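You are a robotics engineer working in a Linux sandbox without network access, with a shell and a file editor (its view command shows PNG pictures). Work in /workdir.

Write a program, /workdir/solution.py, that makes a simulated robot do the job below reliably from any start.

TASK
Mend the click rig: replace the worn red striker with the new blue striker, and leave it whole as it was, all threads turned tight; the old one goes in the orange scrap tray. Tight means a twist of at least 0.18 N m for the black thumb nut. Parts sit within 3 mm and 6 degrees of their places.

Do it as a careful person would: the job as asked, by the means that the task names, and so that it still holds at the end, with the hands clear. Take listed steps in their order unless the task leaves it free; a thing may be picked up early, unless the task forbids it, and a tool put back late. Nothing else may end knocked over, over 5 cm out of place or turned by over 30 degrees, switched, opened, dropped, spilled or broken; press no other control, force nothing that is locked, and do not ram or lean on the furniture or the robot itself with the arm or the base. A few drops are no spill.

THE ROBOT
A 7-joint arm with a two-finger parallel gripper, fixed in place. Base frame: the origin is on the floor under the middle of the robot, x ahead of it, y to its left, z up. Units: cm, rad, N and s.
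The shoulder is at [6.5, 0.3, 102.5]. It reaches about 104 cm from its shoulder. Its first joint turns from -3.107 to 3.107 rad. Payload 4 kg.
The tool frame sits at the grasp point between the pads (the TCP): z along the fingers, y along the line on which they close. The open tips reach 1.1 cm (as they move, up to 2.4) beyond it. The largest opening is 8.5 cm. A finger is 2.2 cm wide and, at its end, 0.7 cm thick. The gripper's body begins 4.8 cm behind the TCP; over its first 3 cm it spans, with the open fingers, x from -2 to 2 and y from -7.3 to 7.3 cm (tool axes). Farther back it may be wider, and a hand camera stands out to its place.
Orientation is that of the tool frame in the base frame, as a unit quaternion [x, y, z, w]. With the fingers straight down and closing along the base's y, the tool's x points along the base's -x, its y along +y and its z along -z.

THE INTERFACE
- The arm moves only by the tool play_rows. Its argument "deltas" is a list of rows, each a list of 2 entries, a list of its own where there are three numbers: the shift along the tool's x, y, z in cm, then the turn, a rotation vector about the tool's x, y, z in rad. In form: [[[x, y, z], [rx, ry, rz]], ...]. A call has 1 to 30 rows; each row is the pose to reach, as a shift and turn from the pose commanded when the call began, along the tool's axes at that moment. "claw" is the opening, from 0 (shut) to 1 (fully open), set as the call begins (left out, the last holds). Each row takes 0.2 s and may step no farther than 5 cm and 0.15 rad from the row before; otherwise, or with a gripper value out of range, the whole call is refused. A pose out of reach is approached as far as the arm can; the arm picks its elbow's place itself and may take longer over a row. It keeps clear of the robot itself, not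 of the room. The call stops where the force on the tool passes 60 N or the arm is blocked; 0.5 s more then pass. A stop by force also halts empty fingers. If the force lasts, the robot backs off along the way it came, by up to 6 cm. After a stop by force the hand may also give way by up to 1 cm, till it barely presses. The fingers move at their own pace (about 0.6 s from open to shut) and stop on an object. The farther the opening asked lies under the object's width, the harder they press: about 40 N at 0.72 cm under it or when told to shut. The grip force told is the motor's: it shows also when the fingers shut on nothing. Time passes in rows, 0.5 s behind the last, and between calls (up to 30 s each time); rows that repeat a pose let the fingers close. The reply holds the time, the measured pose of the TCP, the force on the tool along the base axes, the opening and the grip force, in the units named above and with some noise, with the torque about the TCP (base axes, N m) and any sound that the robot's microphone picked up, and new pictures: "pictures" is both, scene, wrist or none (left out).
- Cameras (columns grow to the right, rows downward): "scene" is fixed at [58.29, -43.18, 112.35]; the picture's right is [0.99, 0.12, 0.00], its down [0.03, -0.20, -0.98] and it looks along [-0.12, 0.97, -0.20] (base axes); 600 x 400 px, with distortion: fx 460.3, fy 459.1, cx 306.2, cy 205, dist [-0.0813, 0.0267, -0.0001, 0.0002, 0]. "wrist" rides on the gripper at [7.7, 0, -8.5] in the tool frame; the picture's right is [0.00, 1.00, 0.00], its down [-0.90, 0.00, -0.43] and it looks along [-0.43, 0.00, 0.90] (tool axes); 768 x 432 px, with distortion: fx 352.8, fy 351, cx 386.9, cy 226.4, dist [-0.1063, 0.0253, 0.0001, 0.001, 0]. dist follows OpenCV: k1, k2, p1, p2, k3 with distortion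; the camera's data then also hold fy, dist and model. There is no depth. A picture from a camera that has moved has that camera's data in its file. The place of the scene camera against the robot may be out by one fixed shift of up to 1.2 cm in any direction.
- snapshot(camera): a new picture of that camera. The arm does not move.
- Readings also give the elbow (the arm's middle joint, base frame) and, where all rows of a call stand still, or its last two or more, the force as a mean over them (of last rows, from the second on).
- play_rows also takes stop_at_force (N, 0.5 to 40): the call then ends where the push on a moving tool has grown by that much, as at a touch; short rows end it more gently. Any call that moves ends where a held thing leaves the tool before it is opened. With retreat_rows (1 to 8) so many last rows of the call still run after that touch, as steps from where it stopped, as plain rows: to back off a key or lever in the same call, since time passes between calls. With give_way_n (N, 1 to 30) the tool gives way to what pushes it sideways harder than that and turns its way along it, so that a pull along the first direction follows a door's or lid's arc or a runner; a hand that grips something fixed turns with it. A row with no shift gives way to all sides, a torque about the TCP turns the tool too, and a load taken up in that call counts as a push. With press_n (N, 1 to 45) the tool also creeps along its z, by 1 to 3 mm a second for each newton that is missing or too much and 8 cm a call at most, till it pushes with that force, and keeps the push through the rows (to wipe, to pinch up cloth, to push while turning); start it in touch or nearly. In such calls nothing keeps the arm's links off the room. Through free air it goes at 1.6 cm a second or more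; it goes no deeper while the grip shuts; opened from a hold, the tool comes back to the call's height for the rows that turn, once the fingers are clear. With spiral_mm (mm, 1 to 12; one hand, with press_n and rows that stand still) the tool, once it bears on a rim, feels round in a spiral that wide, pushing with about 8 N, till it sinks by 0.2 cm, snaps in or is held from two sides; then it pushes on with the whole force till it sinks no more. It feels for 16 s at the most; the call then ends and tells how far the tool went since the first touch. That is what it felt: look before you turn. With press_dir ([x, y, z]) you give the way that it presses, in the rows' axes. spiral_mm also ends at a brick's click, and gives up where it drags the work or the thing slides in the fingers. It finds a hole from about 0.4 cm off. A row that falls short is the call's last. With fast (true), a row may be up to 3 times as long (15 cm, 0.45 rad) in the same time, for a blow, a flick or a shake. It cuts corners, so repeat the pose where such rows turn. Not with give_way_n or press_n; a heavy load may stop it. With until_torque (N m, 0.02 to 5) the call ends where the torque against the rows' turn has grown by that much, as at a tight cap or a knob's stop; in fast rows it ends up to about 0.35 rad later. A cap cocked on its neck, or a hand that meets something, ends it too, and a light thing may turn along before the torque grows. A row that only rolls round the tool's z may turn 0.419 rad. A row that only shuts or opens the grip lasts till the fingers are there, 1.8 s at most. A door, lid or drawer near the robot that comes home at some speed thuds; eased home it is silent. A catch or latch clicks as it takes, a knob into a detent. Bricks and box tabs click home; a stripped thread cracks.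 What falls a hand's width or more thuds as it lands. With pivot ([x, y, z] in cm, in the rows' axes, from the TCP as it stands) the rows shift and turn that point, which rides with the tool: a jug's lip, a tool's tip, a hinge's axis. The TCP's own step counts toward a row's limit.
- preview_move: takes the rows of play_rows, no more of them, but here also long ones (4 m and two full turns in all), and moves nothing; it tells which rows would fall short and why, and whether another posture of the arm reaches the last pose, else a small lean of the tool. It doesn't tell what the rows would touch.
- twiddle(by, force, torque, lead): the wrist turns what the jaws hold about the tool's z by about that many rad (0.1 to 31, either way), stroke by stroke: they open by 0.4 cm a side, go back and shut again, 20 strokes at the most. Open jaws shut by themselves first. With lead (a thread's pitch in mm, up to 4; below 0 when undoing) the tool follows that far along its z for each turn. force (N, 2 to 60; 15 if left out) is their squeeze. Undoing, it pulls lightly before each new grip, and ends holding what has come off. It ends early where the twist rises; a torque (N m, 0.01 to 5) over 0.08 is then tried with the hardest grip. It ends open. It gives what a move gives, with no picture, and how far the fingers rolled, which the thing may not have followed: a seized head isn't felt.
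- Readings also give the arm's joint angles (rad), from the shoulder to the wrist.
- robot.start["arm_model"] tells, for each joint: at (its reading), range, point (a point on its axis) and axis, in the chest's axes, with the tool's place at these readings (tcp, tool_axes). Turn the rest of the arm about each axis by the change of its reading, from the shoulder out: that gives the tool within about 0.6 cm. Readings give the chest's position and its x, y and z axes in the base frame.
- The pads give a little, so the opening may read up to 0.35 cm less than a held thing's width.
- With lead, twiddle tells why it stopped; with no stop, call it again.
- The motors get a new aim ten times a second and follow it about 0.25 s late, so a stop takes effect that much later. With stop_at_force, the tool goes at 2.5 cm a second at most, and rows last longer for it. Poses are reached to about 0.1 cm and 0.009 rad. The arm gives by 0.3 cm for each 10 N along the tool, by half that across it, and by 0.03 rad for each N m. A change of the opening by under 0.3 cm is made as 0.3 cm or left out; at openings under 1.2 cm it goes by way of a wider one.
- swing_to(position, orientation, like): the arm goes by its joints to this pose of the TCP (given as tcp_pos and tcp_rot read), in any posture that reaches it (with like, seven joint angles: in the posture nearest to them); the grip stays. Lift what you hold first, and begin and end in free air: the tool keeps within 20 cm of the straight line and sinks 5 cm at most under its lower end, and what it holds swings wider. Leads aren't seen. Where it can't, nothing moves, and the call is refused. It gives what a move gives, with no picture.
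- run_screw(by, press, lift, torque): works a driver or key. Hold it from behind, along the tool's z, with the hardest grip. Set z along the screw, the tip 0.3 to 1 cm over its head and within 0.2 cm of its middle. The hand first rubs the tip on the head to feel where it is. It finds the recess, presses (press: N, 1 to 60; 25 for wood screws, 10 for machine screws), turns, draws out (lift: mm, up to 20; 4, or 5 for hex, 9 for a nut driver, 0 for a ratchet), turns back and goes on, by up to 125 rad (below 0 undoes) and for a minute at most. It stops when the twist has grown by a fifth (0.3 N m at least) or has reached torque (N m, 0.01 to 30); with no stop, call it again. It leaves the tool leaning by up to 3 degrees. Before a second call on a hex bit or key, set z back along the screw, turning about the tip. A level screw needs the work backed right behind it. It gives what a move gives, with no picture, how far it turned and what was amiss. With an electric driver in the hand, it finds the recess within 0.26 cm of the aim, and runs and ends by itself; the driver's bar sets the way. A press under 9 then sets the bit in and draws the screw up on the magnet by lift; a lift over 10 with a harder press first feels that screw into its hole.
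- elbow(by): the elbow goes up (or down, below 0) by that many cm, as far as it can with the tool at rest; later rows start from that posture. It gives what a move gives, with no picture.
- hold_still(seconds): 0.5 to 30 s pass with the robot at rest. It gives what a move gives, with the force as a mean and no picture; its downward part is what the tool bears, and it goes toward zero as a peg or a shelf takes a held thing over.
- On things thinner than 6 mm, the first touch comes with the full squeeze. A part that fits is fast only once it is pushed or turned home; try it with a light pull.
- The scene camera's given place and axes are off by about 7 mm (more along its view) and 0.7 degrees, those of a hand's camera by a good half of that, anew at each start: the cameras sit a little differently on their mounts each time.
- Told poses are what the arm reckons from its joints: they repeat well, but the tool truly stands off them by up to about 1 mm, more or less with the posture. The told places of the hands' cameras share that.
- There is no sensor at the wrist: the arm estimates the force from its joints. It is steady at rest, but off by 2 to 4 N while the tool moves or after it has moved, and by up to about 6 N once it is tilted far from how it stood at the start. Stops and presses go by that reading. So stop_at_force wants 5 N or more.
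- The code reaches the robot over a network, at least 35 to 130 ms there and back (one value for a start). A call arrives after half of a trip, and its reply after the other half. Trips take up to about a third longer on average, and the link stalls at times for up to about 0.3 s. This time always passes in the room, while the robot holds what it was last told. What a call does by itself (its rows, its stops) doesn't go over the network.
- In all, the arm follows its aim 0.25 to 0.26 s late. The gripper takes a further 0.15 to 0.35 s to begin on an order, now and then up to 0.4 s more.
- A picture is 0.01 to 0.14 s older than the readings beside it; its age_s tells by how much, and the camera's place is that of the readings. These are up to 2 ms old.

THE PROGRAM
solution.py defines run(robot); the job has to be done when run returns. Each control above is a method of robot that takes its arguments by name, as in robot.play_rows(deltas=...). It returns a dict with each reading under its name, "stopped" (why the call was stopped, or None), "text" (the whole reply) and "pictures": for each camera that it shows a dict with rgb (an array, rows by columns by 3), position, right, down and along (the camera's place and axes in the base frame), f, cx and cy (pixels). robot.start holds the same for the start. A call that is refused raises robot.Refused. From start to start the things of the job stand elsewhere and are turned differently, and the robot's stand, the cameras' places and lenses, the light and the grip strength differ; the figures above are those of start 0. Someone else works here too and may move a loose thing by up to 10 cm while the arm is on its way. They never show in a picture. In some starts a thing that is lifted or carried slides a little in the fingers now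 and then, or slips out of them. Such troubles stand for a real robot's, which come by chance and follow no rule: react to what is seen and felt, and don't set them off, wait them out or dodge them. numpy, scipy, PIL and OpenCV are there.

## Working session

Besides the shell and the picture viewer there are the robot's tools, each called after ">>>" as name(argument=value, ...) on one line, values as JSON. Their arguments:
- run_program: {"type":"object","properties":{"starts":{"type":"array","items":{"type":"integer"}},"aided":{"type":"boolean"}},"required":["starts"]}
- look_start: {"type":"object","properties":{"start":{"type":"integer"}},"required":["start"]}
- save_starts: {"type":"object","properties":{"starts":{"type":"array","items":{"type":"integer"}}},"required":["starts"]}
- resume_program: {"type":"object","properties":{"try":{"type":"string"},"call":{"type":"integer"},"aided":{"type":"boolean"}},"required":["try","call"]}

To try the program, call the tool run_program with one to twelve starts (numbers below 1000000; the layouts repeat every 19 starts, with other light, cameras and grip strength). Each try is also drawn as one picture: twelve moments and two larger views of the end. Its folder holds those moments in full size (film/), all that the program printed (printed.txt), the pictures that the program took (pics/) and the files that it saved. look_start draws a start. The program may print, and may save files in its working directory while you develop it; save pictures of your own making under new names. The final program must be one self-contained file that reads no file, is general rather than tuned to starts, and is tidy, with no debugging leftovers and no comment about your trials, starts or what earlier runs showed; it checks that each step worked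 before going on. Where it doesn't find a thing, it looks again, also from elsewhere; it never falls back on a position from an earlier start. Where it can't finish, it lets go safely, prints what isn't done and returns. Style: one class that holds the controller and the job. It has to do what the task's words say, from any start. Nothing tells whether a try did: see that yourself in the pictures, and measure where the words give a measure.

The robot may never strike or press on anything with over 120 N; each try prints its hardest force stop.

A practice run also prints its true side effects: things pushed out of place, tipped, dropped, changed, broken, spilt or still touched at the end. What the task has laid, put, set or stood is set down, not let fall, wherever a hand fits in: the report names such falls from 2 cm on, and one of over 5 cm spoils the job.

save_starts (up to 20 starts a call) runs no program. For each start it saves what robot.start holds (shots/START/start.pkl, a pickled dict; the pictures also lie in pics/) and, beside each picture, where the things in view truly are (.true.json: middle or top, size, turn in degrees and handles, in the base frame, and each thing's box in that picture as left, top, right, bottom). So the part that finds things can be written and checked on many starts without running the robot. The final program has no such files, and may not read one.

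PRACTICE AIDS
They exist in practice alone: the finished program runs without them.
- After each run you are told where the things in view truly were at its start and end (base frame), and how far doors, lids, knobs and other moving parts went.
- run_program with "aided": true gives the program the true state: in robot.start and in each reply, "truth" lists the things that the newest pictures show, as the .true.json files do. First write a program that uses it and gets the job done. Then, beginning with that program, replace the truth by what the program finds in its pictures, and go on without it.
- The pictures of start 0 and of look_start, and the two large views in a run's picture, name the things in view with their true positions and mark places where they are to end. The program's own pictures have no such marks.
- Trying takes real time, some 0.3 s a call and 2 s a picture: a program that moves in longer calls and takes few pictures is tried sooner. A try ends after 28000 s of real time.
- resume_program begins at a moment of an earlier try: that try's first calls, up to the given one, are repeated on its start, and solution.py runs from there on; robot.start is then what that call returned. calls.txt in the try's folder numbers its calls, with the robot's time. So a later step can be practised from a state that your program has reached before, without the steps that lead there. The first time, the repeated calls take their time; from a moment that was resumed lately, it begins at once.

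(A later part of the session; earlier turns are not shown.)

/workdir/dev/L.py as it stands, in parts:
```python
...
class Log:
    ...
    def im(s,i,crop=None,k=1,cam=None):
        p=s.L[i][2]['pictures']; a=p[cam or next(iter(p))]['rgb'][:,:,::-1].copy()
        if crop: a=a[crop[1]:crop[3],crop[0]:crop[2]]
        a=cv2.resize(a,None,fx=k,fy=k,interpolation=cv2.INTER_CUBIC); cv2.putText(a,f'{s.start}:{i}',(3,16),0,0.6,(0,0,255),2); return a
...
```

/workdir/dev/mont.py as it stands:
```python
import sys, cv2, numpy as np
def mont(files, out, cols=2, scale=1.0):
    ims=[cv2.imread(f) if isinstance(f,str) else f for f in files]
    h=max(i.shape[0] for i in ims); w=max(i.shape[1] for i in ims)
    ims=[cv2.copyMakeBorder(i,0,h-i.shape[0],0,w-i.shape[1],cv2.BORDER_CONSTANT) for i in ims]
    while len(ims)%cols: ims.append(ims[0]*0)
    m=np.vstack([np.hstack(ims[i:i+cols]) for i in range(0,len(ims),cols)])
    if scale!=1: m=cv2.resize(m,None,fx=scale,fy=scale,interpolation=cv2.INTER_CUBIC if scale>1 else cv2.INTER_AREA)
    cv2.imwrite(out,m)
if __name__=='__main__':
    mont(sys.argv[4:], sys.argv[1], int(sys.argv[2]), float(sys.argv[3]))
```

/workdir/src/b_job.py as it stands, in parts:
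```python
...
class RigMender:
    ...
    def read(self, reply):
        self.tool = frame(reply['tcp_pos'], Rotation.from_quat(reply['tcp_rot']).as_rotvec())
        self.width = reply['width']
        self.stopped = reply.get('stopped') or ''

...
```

View /workdir/start0/pics/000_scene.png

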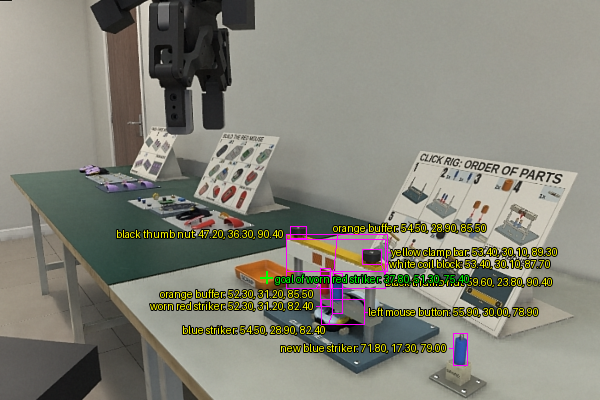

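```bash
cd /workdir; ls runs/011_start104 runs/011_start104/film; cat runs/011_start104/trace.txt | cut -c1-190 | head -330
```

```text
runs/011_start104:
calls.txt
film
film.png
log.pkl
pics
printed.txt
solution.py
trace.txt

runs/011_start104/film:
00_0s.png
01_20s.png
02_46s.png
03_61s.png
04_265s.png
05_364s.png
06_531s.png
07_623s.png
08_732s.png
09_881s.png
10_1114s.png
11_1269s.png
      fit m0.78 n106
      fit m0.53 n73
[1] swing t=5.6 [  2.03 -12.    36.01] y-0.1 w=8.52 Fz=-0.4  
[2] swing t=7.3 [ 2.04  0.02 28.98] y-0.1 w=8.52 Fz=-0.2  
[3] play_ t=8.3 [ 2.04 -0.02 28.99] y-0.1 w=8.52 Fz=-0.5  
[4] snap wrist
      fit m0.91 n332
[5] swing t=13.7 [ 0.01  1.04 24.99] y89.8 w=8.52 Fz=0.0  
[6] play_ t=14.6 [ 0.    1.05 25.01] y89.7 w=8.52 Fz=-0.1  
[7] snap wrist
      fit m0.83 n315
[8] swing t=20.0 [-2.96 -0.02 25.01] y179.9 w=8.52 Fz=0.1  
[9] play_ t=20.9 [-2.96 -0.02 25.01] y179.9 w=8.52 Fz=-0.1  
[10] snap wrist
      fit m0.98 n410
[11] swing t=30.6 [ 3.01  0.01 22.98] y0.0 w=8.52 Fz=0.3  
[12] play_ t=31.6 [ 3.01  0.01 22.99] y0.0 w=8.52 Fz=0.3  
[13] snap wrist
      fit m0.84 n372
      fit m0.88 n1425
[14] play_ t=33.8 [ 3.04 -0.36 23.37] y0.2 w=0.0 Fz=0.3 claw=0.00 
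[15] play_ t=35.0 [-0.05 -0.06 20.04] y0.2 w=0.0 Fz=-0.2  
[16] play_ t=39.4 [-0.01  0.02 16.9 ] y0.2 w=0.0 Fz=0.8 stop_at_force=6.00 stopped in row 19 TOUCH
[17] play_ t=40.4 [-0.01 -0.02 17.74] y0.2 w=0.0 Fz=-0.5  
[18] play_ t=42.3 [-0.01 -0.01 16.9 ] y0.2 w=0.0 Fz=0.6 stop_at_force=5.00 stopped in row 7 TOUCH
      fit m0.91 n1468
RIG [53.328, 30.048, 74.87] -44.933 mount [ 0.4  -0.17  0.37] [ 1.71 -0.91  1.98]
      fit m0.73 n41
    match scrap tray [-25.89   4.05   0.  ] y0.3 
--- find scrap tray
[19] play_ t=43.6 [ 0.04 -0.05 22.69] y0.2 w=0.0 Fz=-0.1  
[20] swing t=45.6 [-23.95   4.02  23.99] y0.2 w=0.0 Fz=-0.8  
[21] play_ t=46.5 [-23.89   4.03  24.02] y0.2 w=0.0 Fz=-0.8  
[22] snap wrist
      fit m0.86 n99
    match scrap tray [-26.08   4.14   0.  ] y0.0 err [-0.08  0.07 -0.12] tilt 0
      fit m1.00 n26
    match new striker [22.01  4.02  0.7 ] y0.0 err [-0.07 -0.   -0.13] tilt 0
--- find new striker
[23] swing t=49.8 [22.73  1.83 23.98] y0.2 w=0.0 Fz=-1.1  
[24] play_ t=50.8 [22.69  1.85 24.02] y0.2 w=0.0 Fz=-1.1  
[25] snap wrist
      fit m1.00 n17
    match new striker [21.98  4.01  0.7 ] y0.0 err [-0.1  -0.01 -0.13] tilt 0
--- find thumb nut
[26] swing t=53.6 [-6.85 -0.06 24.05] y0.2 w=0.0 Fz=0.4  
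[27] play_ t=54.6 [-6.8  -0.04 24.04] y0.2 w=0.0 Fz=0.4  
[28] snap wrist
      fit m0.75 n18
    match thumb nut [-8.8   0.02 14.69] y0.0 err [-0.05 -0.07 -0.06] tilt 0
--- pick thumb nut
[29] play_ t=55.9 [-6.8  -0.04 24.03] y0.2 w=4.44 Fz=0.3 claw=0.52 
[30] swing t=56.8 [-8.77  0.04 22.66] y0.2 w=4.44 Fz=0.6  
[31] play_ t=57.8 [-8.8  -0.   20.85] y0.2 w=4.44 Fz=0.7  
[32] snap wrist
      fit m0.77 n41
    match thumb nut [-8.8   0.03 14.68] y0.0 err [-0.05 -0.07 -0.07] tilt 0
[33] play_ t=58.9 [-8.8  -0.   20.02] y0.2 w=4.44 Fz=0.9  
[34] play_ t=61.2 [-8.81 -0.   17.35] y0.2 w=4.44 Fz=0.8 stop_at_force=10.00 
[35] twidd t=124.2 [-8.8  -0.02 17.74] y-80.3 w=4.2 Fz=-0.3 by=-31.00 lead=-1.25 force=30.00 fingers rolled: -14.312
[36] twidd t=195.9 [-8.81  0.08 18.09] y-80.0 w=4.2 Fz=-0.4 by=-31.00 lead=-1.25 force=30.00 fingers rolled: -12.566
[37] twidd t=264.9 [-8.81 -0.03 19.  ] y-80.3 w=2.81 Fz=-0.9 by=-31.00 lead=-1.25 force=30.00 fingers rolled: -12.566 | stopped: it has come off its thread and is still held
[38] snap wrist
      fit m0.83 n35
    grip [0.02 0.   2.73] p0.1 err [ 0.03 -0.06  0.22] tilt 1 seen [-0.09 -0.    3.11] p0.8
[39] play_ t=267.5 [-8.81 -0.   21.65] y-80.3 w=2.81 Fz=-0.9 stop_at_force=20.00 
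[40] play_ t=268.2 [-8.8  -0.04 22.68] y-80.3 w=2.81 Fz=0.0  
--- park thumb nut
[41] swing t=280.2 [ 18.   -11.51  22.65] y0.2 w=2.81 Fz=0.3  
[42] play_ t=281.2 [ 17.99 -11.5   22.65] y0.3 w=2.81 Fz=0.2  
[43] snap wrist
[44] swing t=282.1 [ 17.99 -11.5   22.65] y0.3 w=2.81 Fz=0.3  
[45] play_ t=284.7 [ 18.   -11.51   5.2 ] y0.3 w=2.81 Fz=-0.2  
[46] snap wrist
      fit m1.00 n41
    grip [0.02 0.   2.73] p0.1 err [-0.03 -0.05  0.22] tilt 1 seen [-0.13 -0.    3.08] p1.2
[47] play_ t=286.2 [ 17.98 -11.48   3.97] y0.3 w=2.81 Fz=0.5 stop_at_force=10.00 
[48] play_ t=288.2 [ 18.02 -11.45   3.1 ] y0.3 w=2.81 Fz=0.8 stop_at_force=6.00 stopped in row 7 TOUCH
--- release 
[49] play_ t=289.4 [ 18.02 -11.45   3.09] y0.3 w=4.4 Fz=0.3 claw=0.52 
[50] play_ t=291.2 [ 18.02 -11.47   7.1 ] y0.3 w=4.4 Fz=0.2  
--- find thumb nut
[51] play_ t=292.9 [ 18.   -11.54  22.71] y0.3 w=4.35 Fz=-0.5  
[52] swing t=294.6 [10.73 -0.02 24.  ] y0.3 w=4.4 Fz=0.7  
[53] play_ t=295.6 [10.77 -0.06 24.03] y0.3 w=4.4 Fz=0.8  
[54] snap wrist
      fit m1.00 n42
    match thumb nut [ 8.79  0.   14.62] y0.0 err [-0.06 -0.   -0.13] tilt 0
--- pick thumb nut
[55] play_ t=296.5 [10.77 -0.06 24.02] y0.3 w=4.4 Fz=0.8 claw=0.52 
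[56] swing t=297.5 [ 8.8  -0.06 22.7 ] y0.3 w=4.4 Fz=-0.4  
[57] play_ t=298.5 [ 8.81 -0.01 20.82] y0.3 w=4.35 Fz=0.1  
[58] snap wrist
      fit m0.98 n51
    match thumb nut [ 8.79  0.   14.61] y0.0 err [-0.06 -0.   -0.14] tilt 0
[59] play_ t=299.6 [ 8.81 -0.02 19.95] y0.3 w=4.35 Fz=0.6  
[60] play_ t=302.0 [ 8.87  0.01 17.35] y0.3 w=4.35 Fz=0.6 stop_at_force=10.00 
[61] twidd t=364.4 [ 8.84  0.08 17.62] y-109.9 w=4.2 Fz=0.9 by=-31.00 lead=-1.25 force=30.00 fingers rolled: -13.788
[62] twidd t=434.6 [ 8.86  0.01 17.88] y-109.7 w=4.17 Fz=0.1 by=-31.00 lead=-1.25 force=30.00 fingers rolled: -12.566
[63] twidd t=502.9 [ 8.78 -0.   18.61] y-110.0 w=2.81 Fz=0.4 by=-31.00 lead=-1.25 force=30.00 fingers rolled: -12.566 | stopped: it has come off its thread and is still held
[64] snap wrist
      fit m0.95 n40
    grip [-0.06  0.    2.73] p0.1 err [-0.06  0.02 -0.07] tilt 0 seen [-0.1   0.01  2.86] p0.2
[65] play_ t=505.4 [ 8.81 -0.06 21.29] y-110.0 w=2.81 Fz=-0.3 stop_at_force=20.00 
[66] play_ t=506.2 [ 8.78  0.02 22.69] y-110.0 w=2.81 Fz=-0.5  
--- park thumb nut
[67] swing t=517.6 [ 21.03 -18.46  22.66] y0.4 w=2.81 Fz=-0.3  
[68] play_ t=518.6 [ 21.03 -18.46  22.66] y-0.1 w=2.81 Fz=-0.1  
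[69] snap wrist
[70] swing t=519.5 [ 21.03 -18.46  22.66] y-0.1 w=2.81 Fz=-0.1  
[71] play_ t=522.1 [ 21.04 -18.49   5.2 ] y-0.1 w=2.81 Fz=0.0  
[72] snap wrist
      fit m0.98 n41
    grip [-0.06  0.    2.73] p0.1 err [-0.08 -0.03 -0.08] tilt 1 seen [-0.17 -0.01  2.83] p0.7
[73] play_ t=523.6 [ 21.04 -18.47   3.95] y-0.1 w=2.81 Fz=0.3 stop_at_force=10.00 
[74] play_ t=526.1 [ 21.04 -18.48   2.81] y-0.1 w=2.81 Fz=0.8 stop_at_force=6.00 stopped in row 10 TOUCH
--- release 
[75] play_ t=527.2 [ 21.04 -18.48   2.81] y-0.1 w=4.35 Fz=0.4 claw=0.52 
[76] play_ t=529.2 [ 21.04 -18.51   6.85] y-0.1 w=4.35 Fz=-0.4  
--- find clamp bar
[77] play_ t=531.1 [ 21.05 -18.55  22.73] y-0.1 w=4.35 Fz=-1.1  
[78] swing t=533.5 [ 1.98  0.04 24.01] y-0.1 w=4.35 Fz=-0.2  
[79] play_ t=534.5 [ 2.01  0.01 24.04] y-0.1 w=4.35 Fz=-0.3  
[80] snap wrist
      fit m0.99 n191
    match clamp bar [ 0.01  0.01 13.96] y0.0 err [ 0.   -0.08 -0.17] tilt 0
--- pick clamp bar
[81] play_ t=535.9 [ 2.01  0.03 24.04] y-0.1 w=3.96 Fz=-0.2 claw=0.47 
[82] swing t=536.8 [ 2.02  0.01 22.72] y-0.1 w=3.96 Fz=0.0  
[83] play_ t=537.8 [ 1.99  0.02 21.07] y-0.1 w=3.96 Fz=1.8  
[84] snap wrist
      fit m0.99 n216
    match clamp bar [-0.01 -0.01 14.  ] y0.0 err [-0.02 -0.1  -0.13] tilt 0
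[85] play_ t=538.9 [ 1.98  0.   20.22] y-0.1 w=3.96 Fz=0.5  
[86] play_ t=541.8 [ 1.94  0.01 16.51] y-0.1 w=3.96 Fz=1.2 stop_at_force=10.00 
[87] play_ t=543.2 [ 1.94  0.03 16.53] y-0.1 w=2.4 Fz=2.1 claw=0.00 
[88] snap wrist
      fit m0.92 n152
    grip [-1.95  0.    2.5 ] p-0.2 err [-0.01 -0.05 -0.11] tilt 0 seen [-1.96  0.01  2.54] p-0.0
[89] play_ t=546.1 [ 2.02  0.01 19.72] y-0.1 w=2.4 Fz=-0.7 stop_at_force=20.00 
[90] play_ t=546.9 [ 2.04  0.02 22.67] y-0.1 w=2.4 Fz=-0.4  
--- park clamp bar
[91] swing t=548.8 [  1.96 -11.53  22.68] y-0.1 w=2.4 Fz=-2.4  
[92] play_ t=549.8 [  1.9  -11.52  22.68] y-0.1 w=2.4 Fz=-2.5  
[93] snap wrist
[94] swing t=551.2 [  1.92 -18.51  22.7 ] y-0.1 w=2.4 Fz=-0.1  
[95] play_ t=553.8 [  1.92 -18.54   4.94] y-0.1 w=2.4 Fz=-0.5  
[96] snap wrist
      fit m0.86 n145
    grip [-1.95  0.    2.5 ] p-0.2 err [-0.01 -0.09 -0.1 ] tilt 0 seen [-1.98  0.01  2.57] p0.3
[97] play_ t=555.3 [  1.98 -18.5    3.73] y-0.1 w=2.4 Fz=-0.4 stop_at_force=10.00 
[98] play_ t=557.7 [  1.94 -18.5    2.59] y-0.1 w=2.4 Fz=0.8 stop_at_force=6.00 stopped in row 9 TOUCH
--- release 
[99] play_ t=558.9 [  1.97 -18.49   2.58] y-0.1 w=4.0 Fz=0.9 claw=0.47 
[100] play_ t=560.8 [  1.97 -18.53   6.55] y-0.1 w=4.0 Fz=-0.3  
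--- find coil block
[101] play_ t=562.8 [  1.89 -18.53  22.77] y-0.1 w=4.0 Fz=0.5  
[102] swing t=565.2 [ 1.97  0.04 23.95] y-0.1 w=4.0 Fz=1.4  
[103] play_ t=566.2 [ 1.99  0.01 24.  ] y-0.1 w=4.0 Fz=1.8  
[104] snap wrist
      fit m1.00 n183
    match coil block [-0.01  0.04 11.29] y0.0 err [-0.03 -0.05 -0.24] tilt 0
--- pick coil block
[105] play_ t=567.5 [ 1.99  0.01 24.  ] y-0.1 w=5.0 Fz=1.5 claw=0.59 
[106] swing t=568.4 [ 2.02 -0.02 22.7 ] y-0.1 w=5.0 Fz=0.6  
[107] play_ t=569.6 [ 1.97 -0.02 18.88] y-0.1 w=5.0 Fz=0.3  
[108] snap wrist
      fit m1.00 n218
    match coil block [-0.03  0.05 11.24] y0.0 err [-0.05 -0.04 -0.29] tilt 0
[109] play_ t=570.7 [ 1.98  0.01 18.16] y-0.1 w=5.0 Fz=1.1  
[110] play_ t=573.7 [ 1.97 -0.01 14.44] y-0.1 w=5.0 Fz=0.8 stop_at_force=10.00 
[111] play_ t=575.5 [ 1.97  0.   14.44] y-0.1 w=3.2 Fz=1.0 claw=0.00 
[112] snap wrist
      fit m0.73 n109
    grip [-1.98  0.    3.03] p-0.2 err [-0.02 -0.08 -0.13] tilt 0 seen [-1.99 -0.01  3.17] p0.1
[113] play_ t=580.3 [ 2.02  0.04 20.29] y-0.1 w=3.2 Fz=-3.4 stop_at_force=20.00 
[114] play_ t=581.0 [ 2.02  0.   22.73] y-0.1 w=3.2 Fz=-3.7  
--- park coil block
[115] swing t=582.3 [ 1.97 -4.56 22.84] y-0.1 w=3.2 Fz=-2.9  
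[116] play_ t=583.3 [ 1.99 -4.52 22.77] y-0.1 w=3.2 Fz=-2.9  
[117] snap wrist
[118] swing t=584.8 [  1.98 -11.57  22.86] y-0.1 w=3.2 Fz=-3.1  
[119] play_ t=587.4 [  1.95 -11.52   5.54] y-0.1 w=3.2 Fz=-2.4  
[120] snap wrist
      fit m0.93 n141
    grip [-1.98  0.    3.03] p-0.2 err [-0.02 -0.   -0.13] tilt 0 seen [-2.04 -0.03  3.25] p0.3
[121] play_ t=588.9 [  2.06 -11.52   4.28] y-0.1 w=3.2 Fz=-2.8 stop_at_force=10.00 
[122] play_ t=591.4 [  2.07 -11.46   3.08] y-0.1 w=3.2 Fz=-3.1 stop_at_force=6.00 stopped in row 10 TOUCH
--- release 
[123] play_ t=592.4 [  2.02 -11.55   3.1 ] y-0.1 w=5.03 Fz=-0.3 claw=0.59 
[124] play_ t=594.2 [  2.07 -11.5    7.03] y-0.1 w=5.03 Fz=-1.2  
[125] play_ t=596.1 [  2.01 -11.54  22.73] y-0.1 w=5.03 Fz=-0.6  
[126] swing t=597.1 [ 1.97 -9.97 24.02] y-0.2 w=5.03 Fz=-0.5  
[127] play_ t=598.0 [ 1.99 -9.99 24.01] y-0.2 w=5.03 Fz=-0.5  
[128] snap wrist
--- find buffer
[129] swing t=599.9 [ 0.35 -0.04 23.93] y-0.2 w=5.03 Fz=0.2  
[130] play_ t=600.8 [ 0.4  -0.04 24.03] y-0.2 w=5.03 Fz=0.7  
[131] snap wrist
      fit m0.95 n35
    match buffer [-1.6  -0.    9.81] y0.0 err [-0.06 -0.09 -0.12] tilt 0
--- pick buffer
[132] play_ t=602.1 [ 0.42  0.03 24.03] y-0.2 w=3.43 Fz=0.4 claw=0.40 
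[133] swing t=603.1 [-1.6  -0.02 22.74] y-0.2 w=3.43 Fz=0.6  
[134] play_ t=604.7 [-1.62  0.03 15.95] y-0.2 w=3.43 Fz=0.2  
[135] snap wrist
      fit m0.96 n48
    match buffer [-1.59  0.02  9.83] y0.0 err [-0.05 -0.07 -0.1 ] tilt 0
[136] play_ t=605.8 [-1.63  0.03 15.15] y-0.2 w=3.43 Fz=-0.7  
[137] play_ t=608.1 [-1.64 -0.02 12.52] y-0.2 w=3.43 Fz=0.2 stop_at_force=10.00 
[138] play_ t=609.3 [-1.64 -0.01 12.54] y-0.2 w=1.6 Fz=0.4 claw=0.15 
[139] snap wrist
      fit m0.95 n35
    grip [0.04 0.   2.72] p-0.0 err [-0.06 -0.1  -0.11] tilt 0 seen [ 0.14 -0.02  2.56] p0.9
[140] play_ t=611.4 [-1.65 -0.02 14.44] y-0.2 w=1.6 Fz=-0.6 stop_at_force=20.00 
[141] play_ t=612.6 [-1.64  0.02 22.72] y-0.2 w=1.6 Fz=-0.9  
--- park buffer
[142] swing t=614.9 [-18.06 -15.    22.77] y-0.2 w=1.6 Fz=-0.4  
[143] play_ t=615.9 [-18.04 -15.    22.74] y-0.2 w=1.6 Fz=-0.5  
[144] snap wrist
[145] swing t=616.7 [-18.04 -15.    22.74] y-0.2 w=1.6 Fz=-0.5  
[146] play_ t=619.3 [-17.99 -15.     5.22] y-0.2 w=1.6 Fz=1.0  
[147] snap wrist
      fit m1.00 n37
    grip [0.04 0.   2.72] p-0.0 err [-0.05 -0.06 -0.13] tilt 0 seen [ 0.12 -0.02  2.61] p0.4
[148] play_ t=620.8 [-18.01 -14.99   3.87] y-0.2 w=1.6 Fz=1.3 stop_at_force=10.00 
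[149] play_ t=623.3 [-18.02 -14.98   2.76] y-0.2 w=1.6 Fz=-0.1 stop_at_force=6.00 stopped in row 10 TOUCH
--- release 
[150] play_ t=624.5 [-18.01 -14.99   2.75] y-0.2 w=3.43 Fz=0.0 claw=0.40 
[151] play_ t=626.4 [-18.06 -14.95   6.73] y-0.2 w=3.43 Fz=-0.1  
--- find worn striker
[152] play_ t=628.4 [-18.08 -15.04  22.73] y-0.2 w=3.43 Fz=-0.7  
[153] swing t=630.7 [ 0.45  0.01 24.01] y-0.2 w=3.43 Fz=-0.5  
[154] play_ t=631.7 [ 0.41  0.02 23.99] y-0.2 w=3.43 Fz=-0.4  
[155] snap wrist
      fit m1.00 n15
    match worn striker [-1.6 -0.   4.1] y0.0 err [-0.06 -0.09 -0.13] tilt 0
--- pick worn striker
[156] play_ t=632.6 [ 0.41  0.02 23.99] y-0.2 w=3.43 Fz=-0.1 claw=0.40 
[157] swing t=633.5 [-1.58 -0.02 22.74] y-0.2 w=3.43 Fz=0.3  
[158] play_ t=635.1 [-1.61 -0.03 15.12] y-0.2 w=3.43 Fz=-0.1  
[159] snap wrist
      fit m1.00 n25
    match worn striker [-1.6   0.02  4.08] y0.0 err [-0.06 -0.07 -0.15] tilt 0
[160] play_ t=636.2 [-1.58 -0.02 14.3 ] y-0.2 w=3.43 Fz=0.1  
[161] play_ t=639.4 [-1.58  0.   10.14] y-0.2 w=3.43 Fz=0.3 stop_at_force=10.00 
[162] play_ t=640.5 [-1.58  0.02 10.16] y-0.2 w=1.6 Fz=0.6 claw=0.00 
[163] snap wrist
      fit m0.06 n1
    grip [-0.02  0.    6.04] p-0.0 err [-0.06 -0.07 -0.11] tilt 0 seen None
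[164] play_ t=643.4 [-1.58 -0.05 13.34] y-0.2 w=1.6 Fz=-0.6 stop_at_force=20.00 
[165] play_ t=644.8 [-1.59 -0.04 25.27] y-0.2 w=1.6 Fz=-0.4  
--- find scrap tray
[166] swing t=646.9 [-24.08   4.12  25.22] y-0.2 w=1.6 Fz=0.1  
[167] play_ t=647.8 [-24.07   4.08  24.02] y-0.2 w=1.6 Fz=0.2  
[168] snap wrist
      fit m0.84 n92
    match scrap tray [-26.1    4.14   0.  ] y0.1 err [-0.09  0.07 -0.12] tilt 0
[169] snap wrist
      fit m0.82 n14
    grip [-0.02  0.    6.04] p-0.0 err [-0.06 -0.   -0.05] tilt 0 seen [-0.04 -0.02  6.01] p-0.3
[170] play_ t=648.9 [-24.07   4.1   25.22] y-0.2 w=1.6 Fz=-0.5  
[171] swing t=653.1 [-27.65   2.6   25.27] y44.8 w=1.6 Fz=-0.9  
[172] play_ t=655.7 [-27.62   2.58   7.64] y44.6 w=1.6 Fz=1.3  
[173] snap wrist
      fit m0.83 n89
    match scrap tray [-25.75   4.21   0.  ] y-0.1 err [ 0.26  0.13 -0.12] tilt 0
[174] play_ t=657.8 [-27.68   2.56   5.15] y44.8 w=1.6 Fz=0.5 stop_at_force=10.00 
[175] play_ t=660.5 [-27.72   2.58   3.65] y44.6 w=1.6 Fz=1.3 stop_at_force=5.00 stopped in row 9 TOUCH
--- release 
[176] play_ t=661.6 [-27.72   2.58   3.64] y44.6 w=3.43 Fz=0.8 claw=0.40 
[177] play_ t=663.8 [-27.69   2.58   8.65] y44.6 w=3.43 Fz=-0.1  
--- find new striker
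[178] play_ t=665.4 [-27.63   2.58  22.77] y44.6 w=3.43 Fz=1.0  
[179] swing t=669.6 [22.69  1.87 23.96] y0.2 w=3.43 Fz=0.2  
[180] play_ t=670.6 [22.66  1.88 23.98] y0.2 w=3.43 Fz=0.1  
[181] snap wrist
      fit m1.00 n17
    match new striker [21.99  3.99  0.7 ] y0.0 err [-0.09 -0.03 -0.13] tilt 0
--- pick new striker
[182] play_ t=671.5 [22.66  1.88 23.96] y0.2 w=3.43 Fz=0.1 claw=0.40 
[183] swing t=672.4 [21.51  3.17 22.65] y0.2 w=3.43 Fz=0.8  
[184] play_ t=674.4 [21.99  4.03 11.75] y0.2 w=3.43 Fz=0.8  
[185] snap wrist
      fit m1.00 n34
    match new striker [21.99  3.97  0.7 ] y0.0 err [-0.09 -0.05 -0.13] tilt 0
[186] play_ t=675.7 [21.94  3.97 10.93] y0.2 w=3.43 Fz=1.1  
[187] play_ t=678.9 [21.95  4.03  6.7 ] y0.2 w=3.43 Fz=0.4 stop_at_force=10.00 
[188] play_ t=680.1 [21.95  4.03  6.72] y0.2 w=1.6 Fz=0.5 claw=0.00 
[189] snap wrist
      fit m0.79 n15
    grip [0.03 0.   6.  ] p-0.1 err [-0.02 -0.07 -0.11] tilt 0 seen [-0.02  0.01  6.05] p-0.4
[190] play_ t=683.0 [21.98  3.95  9.94] y0.2 w=1.6 Fz=-0.5 stop_at_force=20.00 
[191] play_ t=684.7 [20.93  2.23 25.13] y0.2 w=1.6 Fz=0.0  
--- seat new striker
[192] swing t=687.3 [-1.69 -0.   25.21] y0.2 w=1.6 Fz=0.3  
[193] play_ t=689.3 [-1.68  0.01 14.79] y0.2 w=1.6 Fz=-0.6  
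[194] snap wrist
      fit m0.76 n13
    grip [0.03 0.   6.  ] p-0.1 err [-0.02 -0.01 -0.04] tilt 0 seen [ 0.01 -0.01  5.98] p-0.3
[195] play_ t=691.4 [-1.67 -0.01 12.84] y0.2 w=1.6 Fz=-0.3  
[196] play_ t=695.4 [-1.68  0.   10.13] y0.2 w=1.6 Fz=0.6 stop_at_force=6.00 stopped in row 17 TOUCH
[197] snap wrist
      fit m0.06 n1
    grip [ 0.06 -0.02  5.92] p-0.0 err [-0.   -0.   -0.02] tilt 0 seen None
--- release 
[198] play_ t=696.7 [-1.68  0.   10.13] y0.2 w=3.43 Fz=0.3 claw=0.40 
[199] play_ t=698.9 [-1.68 -0.02 15.17] y0.2 w=3.43 Fz=-0.2  
--- confirm new striker
[200] snap wrist
      fit m0.96 n24
    match new striker [-1.6   0.    4.16] y0.0 err [ 0.01 -0.02 -0.07] tilt 0
--- find buffer
[201] play_ t=700.1 [-1.67 -0.08 22.72] y0.2 w=3.43 Fz=-0.1  
[202] swing t=702.3 [-16.03 -15.03  24.  ] y0.2 w=3.43 Fz=-0.7  
[203] play_ t=703.3 [-16.01 -14.99  23.98] y0.2 w=3.43 Fz=-0.9  
[204] snap wrist
      fit m1.00 n32
    match buffer [-17.96 -14.97   0.  ] y0.0 err [ 0.   -0.09 -0.13] tilt 0
--- pick buffer
[205] play_ t=704.2 [-15.97 -15.    23.99] y0.2 w=3.43 Fz=-0.7 claw=0.40 
[206] swing t=705.2 [-17.94 -14.95  22.66] y0.2 w=3.43 Fz=0.3  
[207] play_ t=707.8 [-17.94 -15.     6.19] y0.2 w=3.43 Fz=1.6  
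[208] snap wrist
      fit m1.00 n50
    match buffer [-18.03 -14.92   0.  ] y0.0 err [-0.07 -0.04 -0.13] tilt 0
[209] play_ t=709.1 [-18.05 -14.91   5.41] y0.2 w=3.43 Fz=1.5  
[210] play_ t=711.5 [-18.02 -14.92   2.67] y0.2 w=3.43 Fz=0.7 stop_at_force=10.00 
[211] play_ t=712.6 [-18.03 -14.92   2.67] y0.2 w=1.45 Fz=0.5 claw=0.15 
[212] snap wrist
```

```bash
cd /workdir; cat runs/011_start104/trace.txt | cut -c1-200 | sed -n 331,600p | grep -v '^      fit'; cat runs/011_start104/printed.txt | tail -5
```

```text
    grip [-0.02  0.    2.67] p-0.2 err [-0.07 -0.04 -0.13] tilt 0 seen [ 0.02 -0.01  2.59] p0.4
[213] play_ t=714.1 [-18.07 -14.92   3.73] y0.2 w=1.45 Fz=0.1 stop_at_force=20.00 
[214] play_ t=716.3 [-18.08 -14.95  22.75] y0.2 w=1.45 Fz=1.0  
--- seat buffer
[215] swing t=718.5 [-1.53 -0.03 22.69] y0.2 w=1.45 Fz=-0.4  
[216] play_ t=720.1 [-1.58  0.01 15.83] y0.2 w=1.45 Fz=-0.4  
[217] snap wrist
    grip [-0.02  0.    2.67] p-0.2 err [-0.11 -0.01 -0.27] tilt 0 seen [ 0.  -0.   2.6] p0.4
[218] play_ t=722.2 [-1.65  0.   13.99] y0.2 w=1.45 Fz=-0.1  
[219] play_ t=725.3 [-1.57  0.05 12.39] y0.2 w=1.6 Fz=0.7 stop_at_force=6.00 stopped in row 11 TOUCH
[220] snap wrist
    grip [-0.02  0.    2.67] p-0.2 err [-0.04 -0.05 -0.21] tilt 1 seen [ 0.12 -0.02  2.48] p0.2
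--- release 
[221] play_ t=726.6 [-1.58  0.04 12.39] y0.2 w=3.43 Fz=0.1 claw=0.40 
[222] play_ t=728.4 [-1.59 -0.   16.44] y0.2 w=3.43 Fz=0.8  
--- confirm buffer
[223] snap wrist
    match buffer [-1.59  0.04  9.83] y0.0 err [-0.05 -0.05 -0.1 ] tilt 0
--- find coil block
[224] play_ t=729.7 [-1.59 -0.02 22.76] y0.2 w=3.43 Fz=-1.4  
[225] swing t=731.4 [  2.04 -11.57  24.01] y0.0 w=3.43 Fz=0.3  
[226] play_ t=732.4 [  2.02 -11.52  23.98] y0.2 w=3.43 Fz=0.3  
[227] snap wrist
    match coil block [  0.11 -11.43   0.  ] y0.0 err [-0.03 -0.06 -0.13] tilt 0
--- pick coil block
[228] play_ t=733.8 [  2.02 -11.52  23.98] y0.2 w=5.03 Fz=0.2 claw=0.59 
[229] swing t=734.7 [  2.09 -11.36  22.68] y0.2 w=5.03 Fz=1.0  
[230] play_ t=737.1 [  2.08 -11.45   7.54] y0.2 w=5.03 Fz=0.7  
[231] snap wrist
    match coil block [  0.06 -11.43   0.  ] y0.1 err [-0.09 -0.06 -0.13] tilt 0
[232] play_ t=738.5 [  2.07 -11.45   6.76] y0.2 w=5.03 Fz=0.8  
[233] play_ t=741.4 [  2.1  -11.42   3.03] y0.2 w=5.03 Fz=-0.1 stop_at_force=10.00 
[234] play_ t=743.1 [  2.11 -11.43   3.04] y0.2 w=3.2 Fz=0.0 claw=0.00 
[235] snap wrist
    grip [-2.05  0.    3.03] p-0.0 err [-0.07 -0.07 -0.12] tilt 0 seen [-2.04 -0.01  3.19] p0.2
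[236] play_ t=744.6 [  2.05 -11.41   4.06] y0.2 w=3.2 Fz=-2.1 stop_at_force=20.00 
[237] play_ t=746.6 [  2.06 -11.5   22.92] y0.2 w=3.2 Fz=-3.3  
--- seat coil block
[238] swing t=748.5 [ 2.02  0.04 22.78] y0.2 w=3.2 Fz=-2.5  
[239] play_ t=749.5 [ 2.04 -0.01 21.73] y0.2 w=3.2 Fz=-2.3  
[240] snap wrist
    grip [-2.05  0.    3.03] p-0.0 err [-0.09 -0.03 -0.12] tilt 0 seen [-2.03 -0.01  3.16] p-0.0
[241] play_ t=751.6 [ 2.07  0.02 19.8 ] y0.2 w=3.2 Fz=-3.1  
[242] play_ t=758.3 [ 2.11  0.04 14.39] y0.2 w=3.2 Fz=-1.8 stop_at_force=6.00 stopped in row 30 TOUCH
[243] snap wrist
    grip [-2.05  0.    3.03] p-0.0 err [-0.09 -0.05 -0.17] tilt 0 seen [-2.06 -0.02  3.1 ] p0.0
--- release 
[244] play_ t=759.6 [ 2.11  0.05 14.42] y0.2 w=5.03 Fz=-0.7 claw=0.59 
[245] play_ t=761.4 [ 2.05 -0.06 18.43] y0.2 w=5.03 Fz=-0.5  
--- confirm coil block
[246] snap wrist
    match coil block [ 0.04  0.08 11.26] y0.0 err [-0.11 -0.01 -0.27] tilt 0
--- find clamp bar
[247] play_ t=762.5 [ 2.05 -0.01 22.73] y0.2 w=5.03 Fz=-0.6  
[248] swing t=764.9 [  2.01 -18.51  24.02] y0.0 w=5.03 Fz=-1.0  
[249] play_ t=765.8 [  2.01 -18.51  24.01] y0.2 w=5.03 Fz=-1.0  
[250] snap wrist
    match clamp bar [  0.03 -18.5    0.  ] y-0.0 err [-0.04 -0.13 -0.13] tilt 0
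--- pick clamp bar
[251] play_ t=767.1 [  2.01 -18.51  24.01] y0.2 w=4.05 Fz=-1.2 claw=0.47 
[252] swing t=768.1 [  2.   -18.51  22.69] y0.2 w=4.05 Fz=0.5  
[253] play_ t=770.5 [  1.95 -18.53   7.02] y0.2 w=4.05 Fz=0.3  
[254] snap wrist
    match clamp bar [ -0.03 -18.49   0.  ] y-0.0 err [-0.09 -0.12 -0.13] tilt 0
[255] play_ t=771.8 [  1.98 -18.48   6.22] y0.2 w=4.05 Fz=1.0  
[256] play_ t=774.8 [  2.01 -18.46   2.52] y0.2 w=4.05 Fz=0.3 stop_at_force=10.00 
[257] play_ t=776.1 [  2.01 -18.45   2.54] y0.2 w=2.4 Fz=1.8 claw=0.00 
[258] snap wrist
    grip [-2.03  0.    2.52] p-0.0 err [-0.09 -0.09 -0.11] tilt 0 seen [-2.04 -0.02  2.51] p0.4
[259] play_ t=777.6 [  1.97 -18.5    3.49] y0.2 w=2.4 Fz=-1.6 stop_at_force=20.00 
[260] play_ t=779.8 [  1.99 -18.47  22.76] y0.2 w=2.4 Fz=-2.2  
--- seat clamp bar
[261] swing t=782.2 [ 2.06  0.06 22.66] y0.2 w=2.4 Fz=0.4  
[262] play_ t=783.2 [ 2.03  0.04 21.22] y0.2 w=2.4 Fz=-0.1  
[263] snap wrist
    grip [-2.03  0.    2.52] p-0.0 err [-0.09  0.01 -0.13] tilt 0 seen [-2.   -0.02  2.48] p0.3
[264] play_ t=785.3 [ 2.02 -0.01 19.28] y0.2 w=2.4 Fz=0.2  
[265] play_ t=789.6 [ 2.08 -0.01 16.49] y0.2 w=2.4 Fz=0.0 stop_at_force=6.00 stopped in row 17 TOUCH
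[266] snap wrist
    grip [-2.03  0.    2.52] p-0.0 err [-0.04 -0.04 -0.16] tilt 0 seen [-2.02 -0.05  2.47] p0.0
--- release 
[267] play_ t=790.9 [ 2.07 -0.02 16.49] y0.2 w=4.0 Fz=-0.1 claw=0.47 
[268] play_ t=792.7 [ 2.05 -0.01 20.53] y0.2 w=4.0 Fz=-0.1  
--- confirm clamp bar
[269] snap wrist
    match clamp bar [ 0.06 -0.   13.96] y0.0 err [-0.03 -0.02 -0.17] tilt 0
--- find thumb nut
[270] play_ t=793.6 [ 2.02 -0.01 22.71] y0.2 w=4.0 Fz=-1.2  
[271] swing t=795.6 [ 20.03 -11.5   24.05] y0.0 w=4.0 Fz=-0.7  
[272] play_ t=796.6 [ 20.   -11.48  24.02] y0.2 w=4.0 Fz=-0.5  
[273] snap wrist
    match thumb nut [ 18.   -11.43   0.  ] y0.0 err [-0.11 -0.05 -0.15] tilt 0
--- pick thumb nut
[274] play_ t=797.9 [ 20.   -11.48  24.03] y0.2 w=4.4 Fz=-0.5 claw=0.52 
[275] swing t=799.0 [ 18.02 -11.42  22.74] y0.2 w=4.4 Fz=-0.8  
[276] play_ t=801.5 [ 17.98 -11.44   6.17] y0.0 w=4.4 Fz=0.4  
[277] snap wrist
    match thumb nut [ 17.94 -11.46   0.  ] y0.0 err [-0.16 -0.07 -0.15] tilt 0
[278] play_ t=802.9 [ 17.95 -11.51   5.38] y0.2 w=4.4 Fz=0.1  
[279] play_ t=805.2 [ 17.95 -11.46   2.69] y0.2 w=4.4 Fz=-0.4 stop_at_force=10.00 
[280] play_ t=806.9 [ 17.95 -11.44   2.71] y0.2 w=2.81 Fz=-0.5 claw=0.00 
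[281] snap wrist
    grip [-0.01  0.    2.69] p-0.0 err [-0.09 -0.13 -0.13] tilt 0 seen None
[282] play_ t=808.4 [ 17.94 -11.45   3.73] y0.2 w=2.81 Fz=-1.4 stop_at_force=20.00 
[283] play_ t=810.5 [ 17.95 -11.5   22.75] y0.2 w=2.81 Fz=-1.1  
--- seat thumb nut
[284] swing t=813.1 [-8.82  0.05 22.65] y0.2 w=2.81 Fz=0.3  
[285] play_ t=814.1 [-8.8   0.03 21.43] y0.2 w=2.81 Fz=-0.7  
[286] snap wrist
    grip [-0.01  0.    2.69] p-0.0 err [-0.05 -0.07 -0.11] tilt 0 seen [-0.06 -0.01  2.72] p1.1
[287] play_ t=816.2 [-8.84 -0.02 19.49] y0.2 w=2.81 Fz=0.1  
[288] play_ t=819.0 [-8.82  0.01 18.04] y0.2 w=2.81 Fz=0.5 stop_at_force=6.00 stopped in row 10 TOUCH
[289] snap wrist
    grip [-0.01  0.    2.69] p-0.0 err [-0.07 -0.1  -0.1 ] tilt 0 seen [-0.05 -0.03  2.72] p0.5
[290] twidd t=881.0 [-8.73  0.02 17.89] y-100.5 w=4.17 Fz=-1.4 by=31.00 lead=1.25 force=30.00 torque=0.40 fingers rolled: 14.312
[291] twidd t=940.5 [-8.74 -0.   17.66] y-100.8 w=4.17 Fz=0.0 by=31.00 lead=1.25 force=30.00 torque=0.40 fingers rolled: 12.566
[292] twidd t=1009.7 [-8.78  0.01 17.63] y6.3 w=4.2 Fz=0.2 by=31.00 lead=1.25 force=30.00 torque=0.40 fingers rolled: 11.292 | stopped: the twist at the wrist rose to the torque asked for
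[293] twidd t=1022.1 [-8.74 -0.02 17.62] y4.1 w=3.93 Fz=0.8 by=31.00 lead=1.25 force=30.00 torque=0.40 fingers rolled: 0.017 | stopped: the twist at the wrist rose to the torque asked for
[294] play_ t=1023.9 [-8.74 -0.03 21.15] y4.1 w=3.93 Fz=1.0  
--- confirm thumb nut
[295] snap wrist
    match thumb nut [-8.8   0.03 14.63] y0.0 err [-0.05 -0.06 -0.12] tilt 0
--- find thumb nut
[296] play_ t=1024.8 [-8.75  0.01 22.73] y4.1 w=3.93 Fz=-0.3  
[297] swing t=1027.6 [ 23.01 -18.59  23.99] y0.1 w=3.93 Fz=0.0  
[298] play_ t=1028.5 [ 22.98 -18.54  23.98] y0.1 w=3.93 Fz=0.0  
[299] snap wrist
    match thumb nut [ 21.02 -18.46   0.  ] y0.0 err [-0.05  0.01 -0.15] tilt 0
--- pick thumb nut
[300] play_ t=1029.9 [ 22.98 -18.54  23.98] y0.1 w=4.4 Fz=0.1 claw=0.52 
[301] swing t=1031.0 [ 21.08 -18.43  22.75] y0.1 w=4.4 Fz=0.1  
[302] play_ t=1033.6 [ 21.01 -18.45   6.18] y0.1 w=4.4 Fz=0.3  
[303] snap wrist
    match thumb nut [ 20.95 -18.43   0.  ] y0.0 err [-0.11  0.03 -0.15] tilt 0
[304] play_ t=1034.9 [ 20.97 -18.4    5.42] y0.1 w=4.4 Fz=0.2  
[305] play_ t=1037.3 [ 20.95 -18.46   2.73] y0.1 w=4.4 Fz=1.2 stop_at_force=10.00 
[306] play_ t=1039.1 [ 20.96 -18.46   2.75] y0.1 w=2.81 Fz=1.2 claw=0.00 
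[307] snap wrist
    grip [-0.    0.    2.73] p-0.1 err [-0.1  -0.14 -0.13] tilt 0 seen None
[308] play_ t=1040.7 [ 20.98 -18.43   3.71] y0.1 w=2.81 Fz=-1.0 stop_at_force=20.00 
[309] play_ t=1042.6 [ 20.99 -18.47  22.76] y0.1 w=2.81 Fz=0.1  
--- seat thumb nut
[310] swing t=1044.7 [ 8.76 -0.   22.73] y0.0 w=2.81 Fz=-0.2  
[311] play_ t=1045.7 [ 8.8   0.03 21.46] y0.0 w=2.81 Fz=-1.1  
[312] snap wrist
    grip [-0.    0.    2.73] p-0.1 err [-0.05  0.02 -0.22] tilt 0 seen [-0.1  -0.01  2.77] p0.5
[313] play_ t=1047.8 [ 8.78 -0.01 19.57] y0.0 w=2.81 Fz=0.6  
[314] play_ t=1050.7 [ 8.78 -0.02 18.08] y0.0 w=2.81 Fz=1.0 stop_at_force=6.00 stopped in row 10 TOUCH
[315] snap wrist
    grip [-0.    0.    2.73] p-0.1 err [-0.07 -0.03 -0.1 ] tilt 0 seen [-0.08 -0.03  2.79] p0.5
[316] twidd t=1113.8 [ 8.84 -0.05 17.9 ] y-110.4 w=4.17 Fz=-0.5 by=31.00 lead=1.25 force=30.00 torque=0.40 fingers rolled: 14.486
[317] twidd t=1174.7 [ 8.85  0.01 17.73] y-110.5 w=4.17 Fz=-1.1 by=31.00 lead=1.25 force=30.00 torque=0.40 fingers rolled: 12.566
[318] twidd t=1249.2 [ 8.85  0.01 17.56] y51.2 w=4.2 Fz=0.6 by=31.00 lead=1.25 force=30.00 torque=0.40 fingers rolled: 10.542 | stopped: the twist at the wrist rose to the torque asked for
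[319] twidd t=1261.2 [ 8.87  0.02 17.56] y48.8 w=3.93 Fz=0.9 by=31.00 lead=1.25 force=30.00 torque=0.40 fingers rolled: 0.017 | stopped: the twist at the wrist rose to the torque asked for
[320] play_ t=1263.0 [ 8.87  0.03 21.08] y48.8 w=3.93 Fz=0.0  
--- confirm thumb nut
[321] snap wrist
    match thumb nut [ 8.78  0.01 14.62] y0.0 err [-0.07  0.   -0.13] tilt 0
[322] play_ t=1263.9 [ 8.85 -0.04 22.67] y48.8 w=3.93 Fz=-0.1  
[323] swing t=1268.1 [-11.98  -3.96  28.07] y0.2 w=3.93 Fz=-0.3  
[324] play_ t=1269.1 [-11.95  -3.96  28.02] y0.2 w=3.93 Fz=-0.3  
[325] snap wrist
```

```bash
cd /workdir; cat > /tmp/a.py <<'E'
exec(open('/workdir/dev/L.py').read())
l=Log('011_start104')
ims=[l.im(i,(234,120,540,432),1.5) for i in (38,46,139,147,169,194)]
print(l.snaps)
mont(ims,3,'/workdir/v/a.png') if 0 else None
import inspect; print(inspect.getsource(mont))
E
python3 /tmp/a.py; cat dev/geo.py; cat dev/t2.py; nproc; free -g
```

```text
[4, 7, 10, 13, 22, 25, 28, 32, 38, 43, 46, 54, 58, 64, 69, 72, 80, 84, 88, 93, 96, 104, 108, 112, 117, 120, 128, 131, 135, 139, 144, 147, 155, 159, 163, 168, 169, 173, 181, 185, 189, 194, 197, 200, 204, 208, 212, 217, 220, 223, 227, 231, 235, 240, 243, 246, 250, 254, 258, 263, 266, 269, 273, 277, 281, 286, 289, 295, 299, 303, 307, 312, 315, 321, 325]
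def mont(files, out, cols=2, scale=1.0):
    ims=[cv2.imread(f) if isinstance(f,str) else f for f in files]
    h=max(i.shape[0] for i in ims); w=max(i.shape[1] for i in ims)
    ims=[cv2.copyMakeBorder(i,0,h-i.shape[0],0,w-i.shape[1],cv2.BORDER_CONSTANT) for i in ims]
    while len(ims)%cols: ims.append(ims[0]*0)
    m=np.vstack([np.hstack(ims[i:i+cols]) for i in range(0,len(ims),cols)])
    if scale!=1: m=cv2.resize(m,None,fx=scale,fy=scale,interpolation=cv2.INTER_CUBIC if scale>1 else cv2.INTER_AREA)
    cv2.imwrite(out,m)

import pickle, cv2, numpy as np, json
from scipy.spatial.transform import Rotation as Rot
def proj(c, P):
    A = np.array([c['right'], c['down'], c['along']]); X = (np.asarray(P, float) - c['position']) @ A.T
    x, y = X[..., 0] / X[..., 2], X[..., 1] / X[..., 2]; k1, k2, p1, p2, k3 = c['dist']; r = x * x + y * y
    g = 1 + k1 * r + k2 * r * r
    return np.stack([c['cx'] + c['f'] * (x * g + 2 * p1 * x * y + p2 * (r + 2 * x * x)), c['cy'] + c['fy'] * (y * g + p1 * (r + 2 * y * y) + 2 * p2 * x * y)], -1)
def rigframe(s):
    t = json.load(open(f'/workdir/shots/{s}/pics/000_scene.true.json'))['things']
    b = [x for x in t if 'clamp bar' in x['name']][0]
    return np.array([*b['centre'][:2], 0]), Rot.from_euler('z', b['yaw'], degrees=True).as_matrix()
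import sys,pickle,time,json; sys.path[:0]=['/workdir/dev']
exec(open('/workdir/src/a_vision.py').read()+open('/workdir/src/b_job.py').read())
from geo import rigframe
np.set_printoptions(precision=2, suppress=True, linewidth=170)
def rig(s):
    o,Q=rigframe(s%19); T=np.eye(4); T[:3,:3]=Q; T[:3,3]=o+[0,0,75]; return T
def desc(m,g):
    if g is None: return 'NONE'
    l=inv(m.rig)@g; return f'{np.degrees(heading(l)):.0f}/{np.degrees(np.arccos(min(1,-l[2,2]))):.0f}'
for s in range(19):
    r=pickle.load(open(f'/workdir/shots/{s}/start.pkl','rb')); m=RigMender(SimpleNamespace(start=r)); m.rig=rig(s); t0=time.time()
    at=lambda x,z,y=0: m.rig@frame((x,y,z))
    th=json.load(open(f'/workdir/shots/{s}/pics/000_scene.true.json'))['things']; tr=[x for x in th if 'tray' in x['name']][0]
    m.tray=new_part('tray',TRAY,'orange',None,0,0,0,0); m.tray.pose=frame((*tr.get('top',tr.get('centre'))[:2],75),(0,0,np.radians(tr['yaw'])))
    out=f'{s} sh{carry(inv(m.rig),m.shoulder)[:2].round(0)} look'
    for a in [(2,-12,0,36),(2,0,0,29),(0,1,np.pi/2,25),(-3,0,np.pi,25),(24,4,0,24),(-24,4,0,24),(2,-18.5,0,24),(2,-18.5,0,3),(-24,-10,0,29)]: out+='+' if m.posture(m.lookout(*a)) is not None else '-'
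    old=new_part('old',striker_shape('red'),'red',at(-1.6,STRIKER_Z),1.6,3.4,3.6,2.2)
    good=new_part('g',striker_shape('blue'),'blue',at(1.6,STRIKER_Z),1.6,3.4,3.6,2.2)
    ob=new_part('b',BUFFER,'orange',at(1.6,BUFFER_Z),1.55,3.4,0.25,0.9)
    new=new_part('n',striker_shape('blue'),'blue',at(22,0.7,4),1.6,3.4,3.6,2.2); m.stand=new.pose
    bar=new_part('clamp bar', BAR, 'yellow', at(0, 0,-18.5), 2.4, 4.0, 0.13, 2.2, offset=2.0)
    block=new_part('coil block', BLOCK, 'white', at(0,0,-11.5), 3.2, 5.0, 0.7, 4.8, offset=2.0)
    nut=new_part('thumb nut', NUT, 'black', at(8.8, NUT_Z), 2.8, 4.4, 0.35, 1.6)
    m.parts=[old,good,ob,new,bar,block]
    def hold(p):
        m.held=None; g=m.plan_grip(p); grip=inv(g)@p.pose
        m.grip=frame((grip[0,3],0,grip[2,3]))@pitch(np.arctan2(-grip[0,2],-grip[2,2]))@DOWN; m.held=p; return g
    out+=' nut '+desc(m,hold(nut))+' bar '+desc(m,hold(bar))+' old '+desc(m,hold(old))
    g=m.plan_scrap(old); out+=' tray '+desc(m,g)+str(m.posture(g)[4:]); m.parts=m.parts[1:]
    out+=' new '+desc(m,hold(new)); p=m.plan_place(new,old.home); out+=' in '+desc(m,None if p is None else p@inv(m.grip))
    print(out,f'{time.time()-t0:.1f}s')
2
               total        used        free      shared  buff/cache   available
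Mem:               3           0           3           0           0           3
Swap:              0           0           0
```

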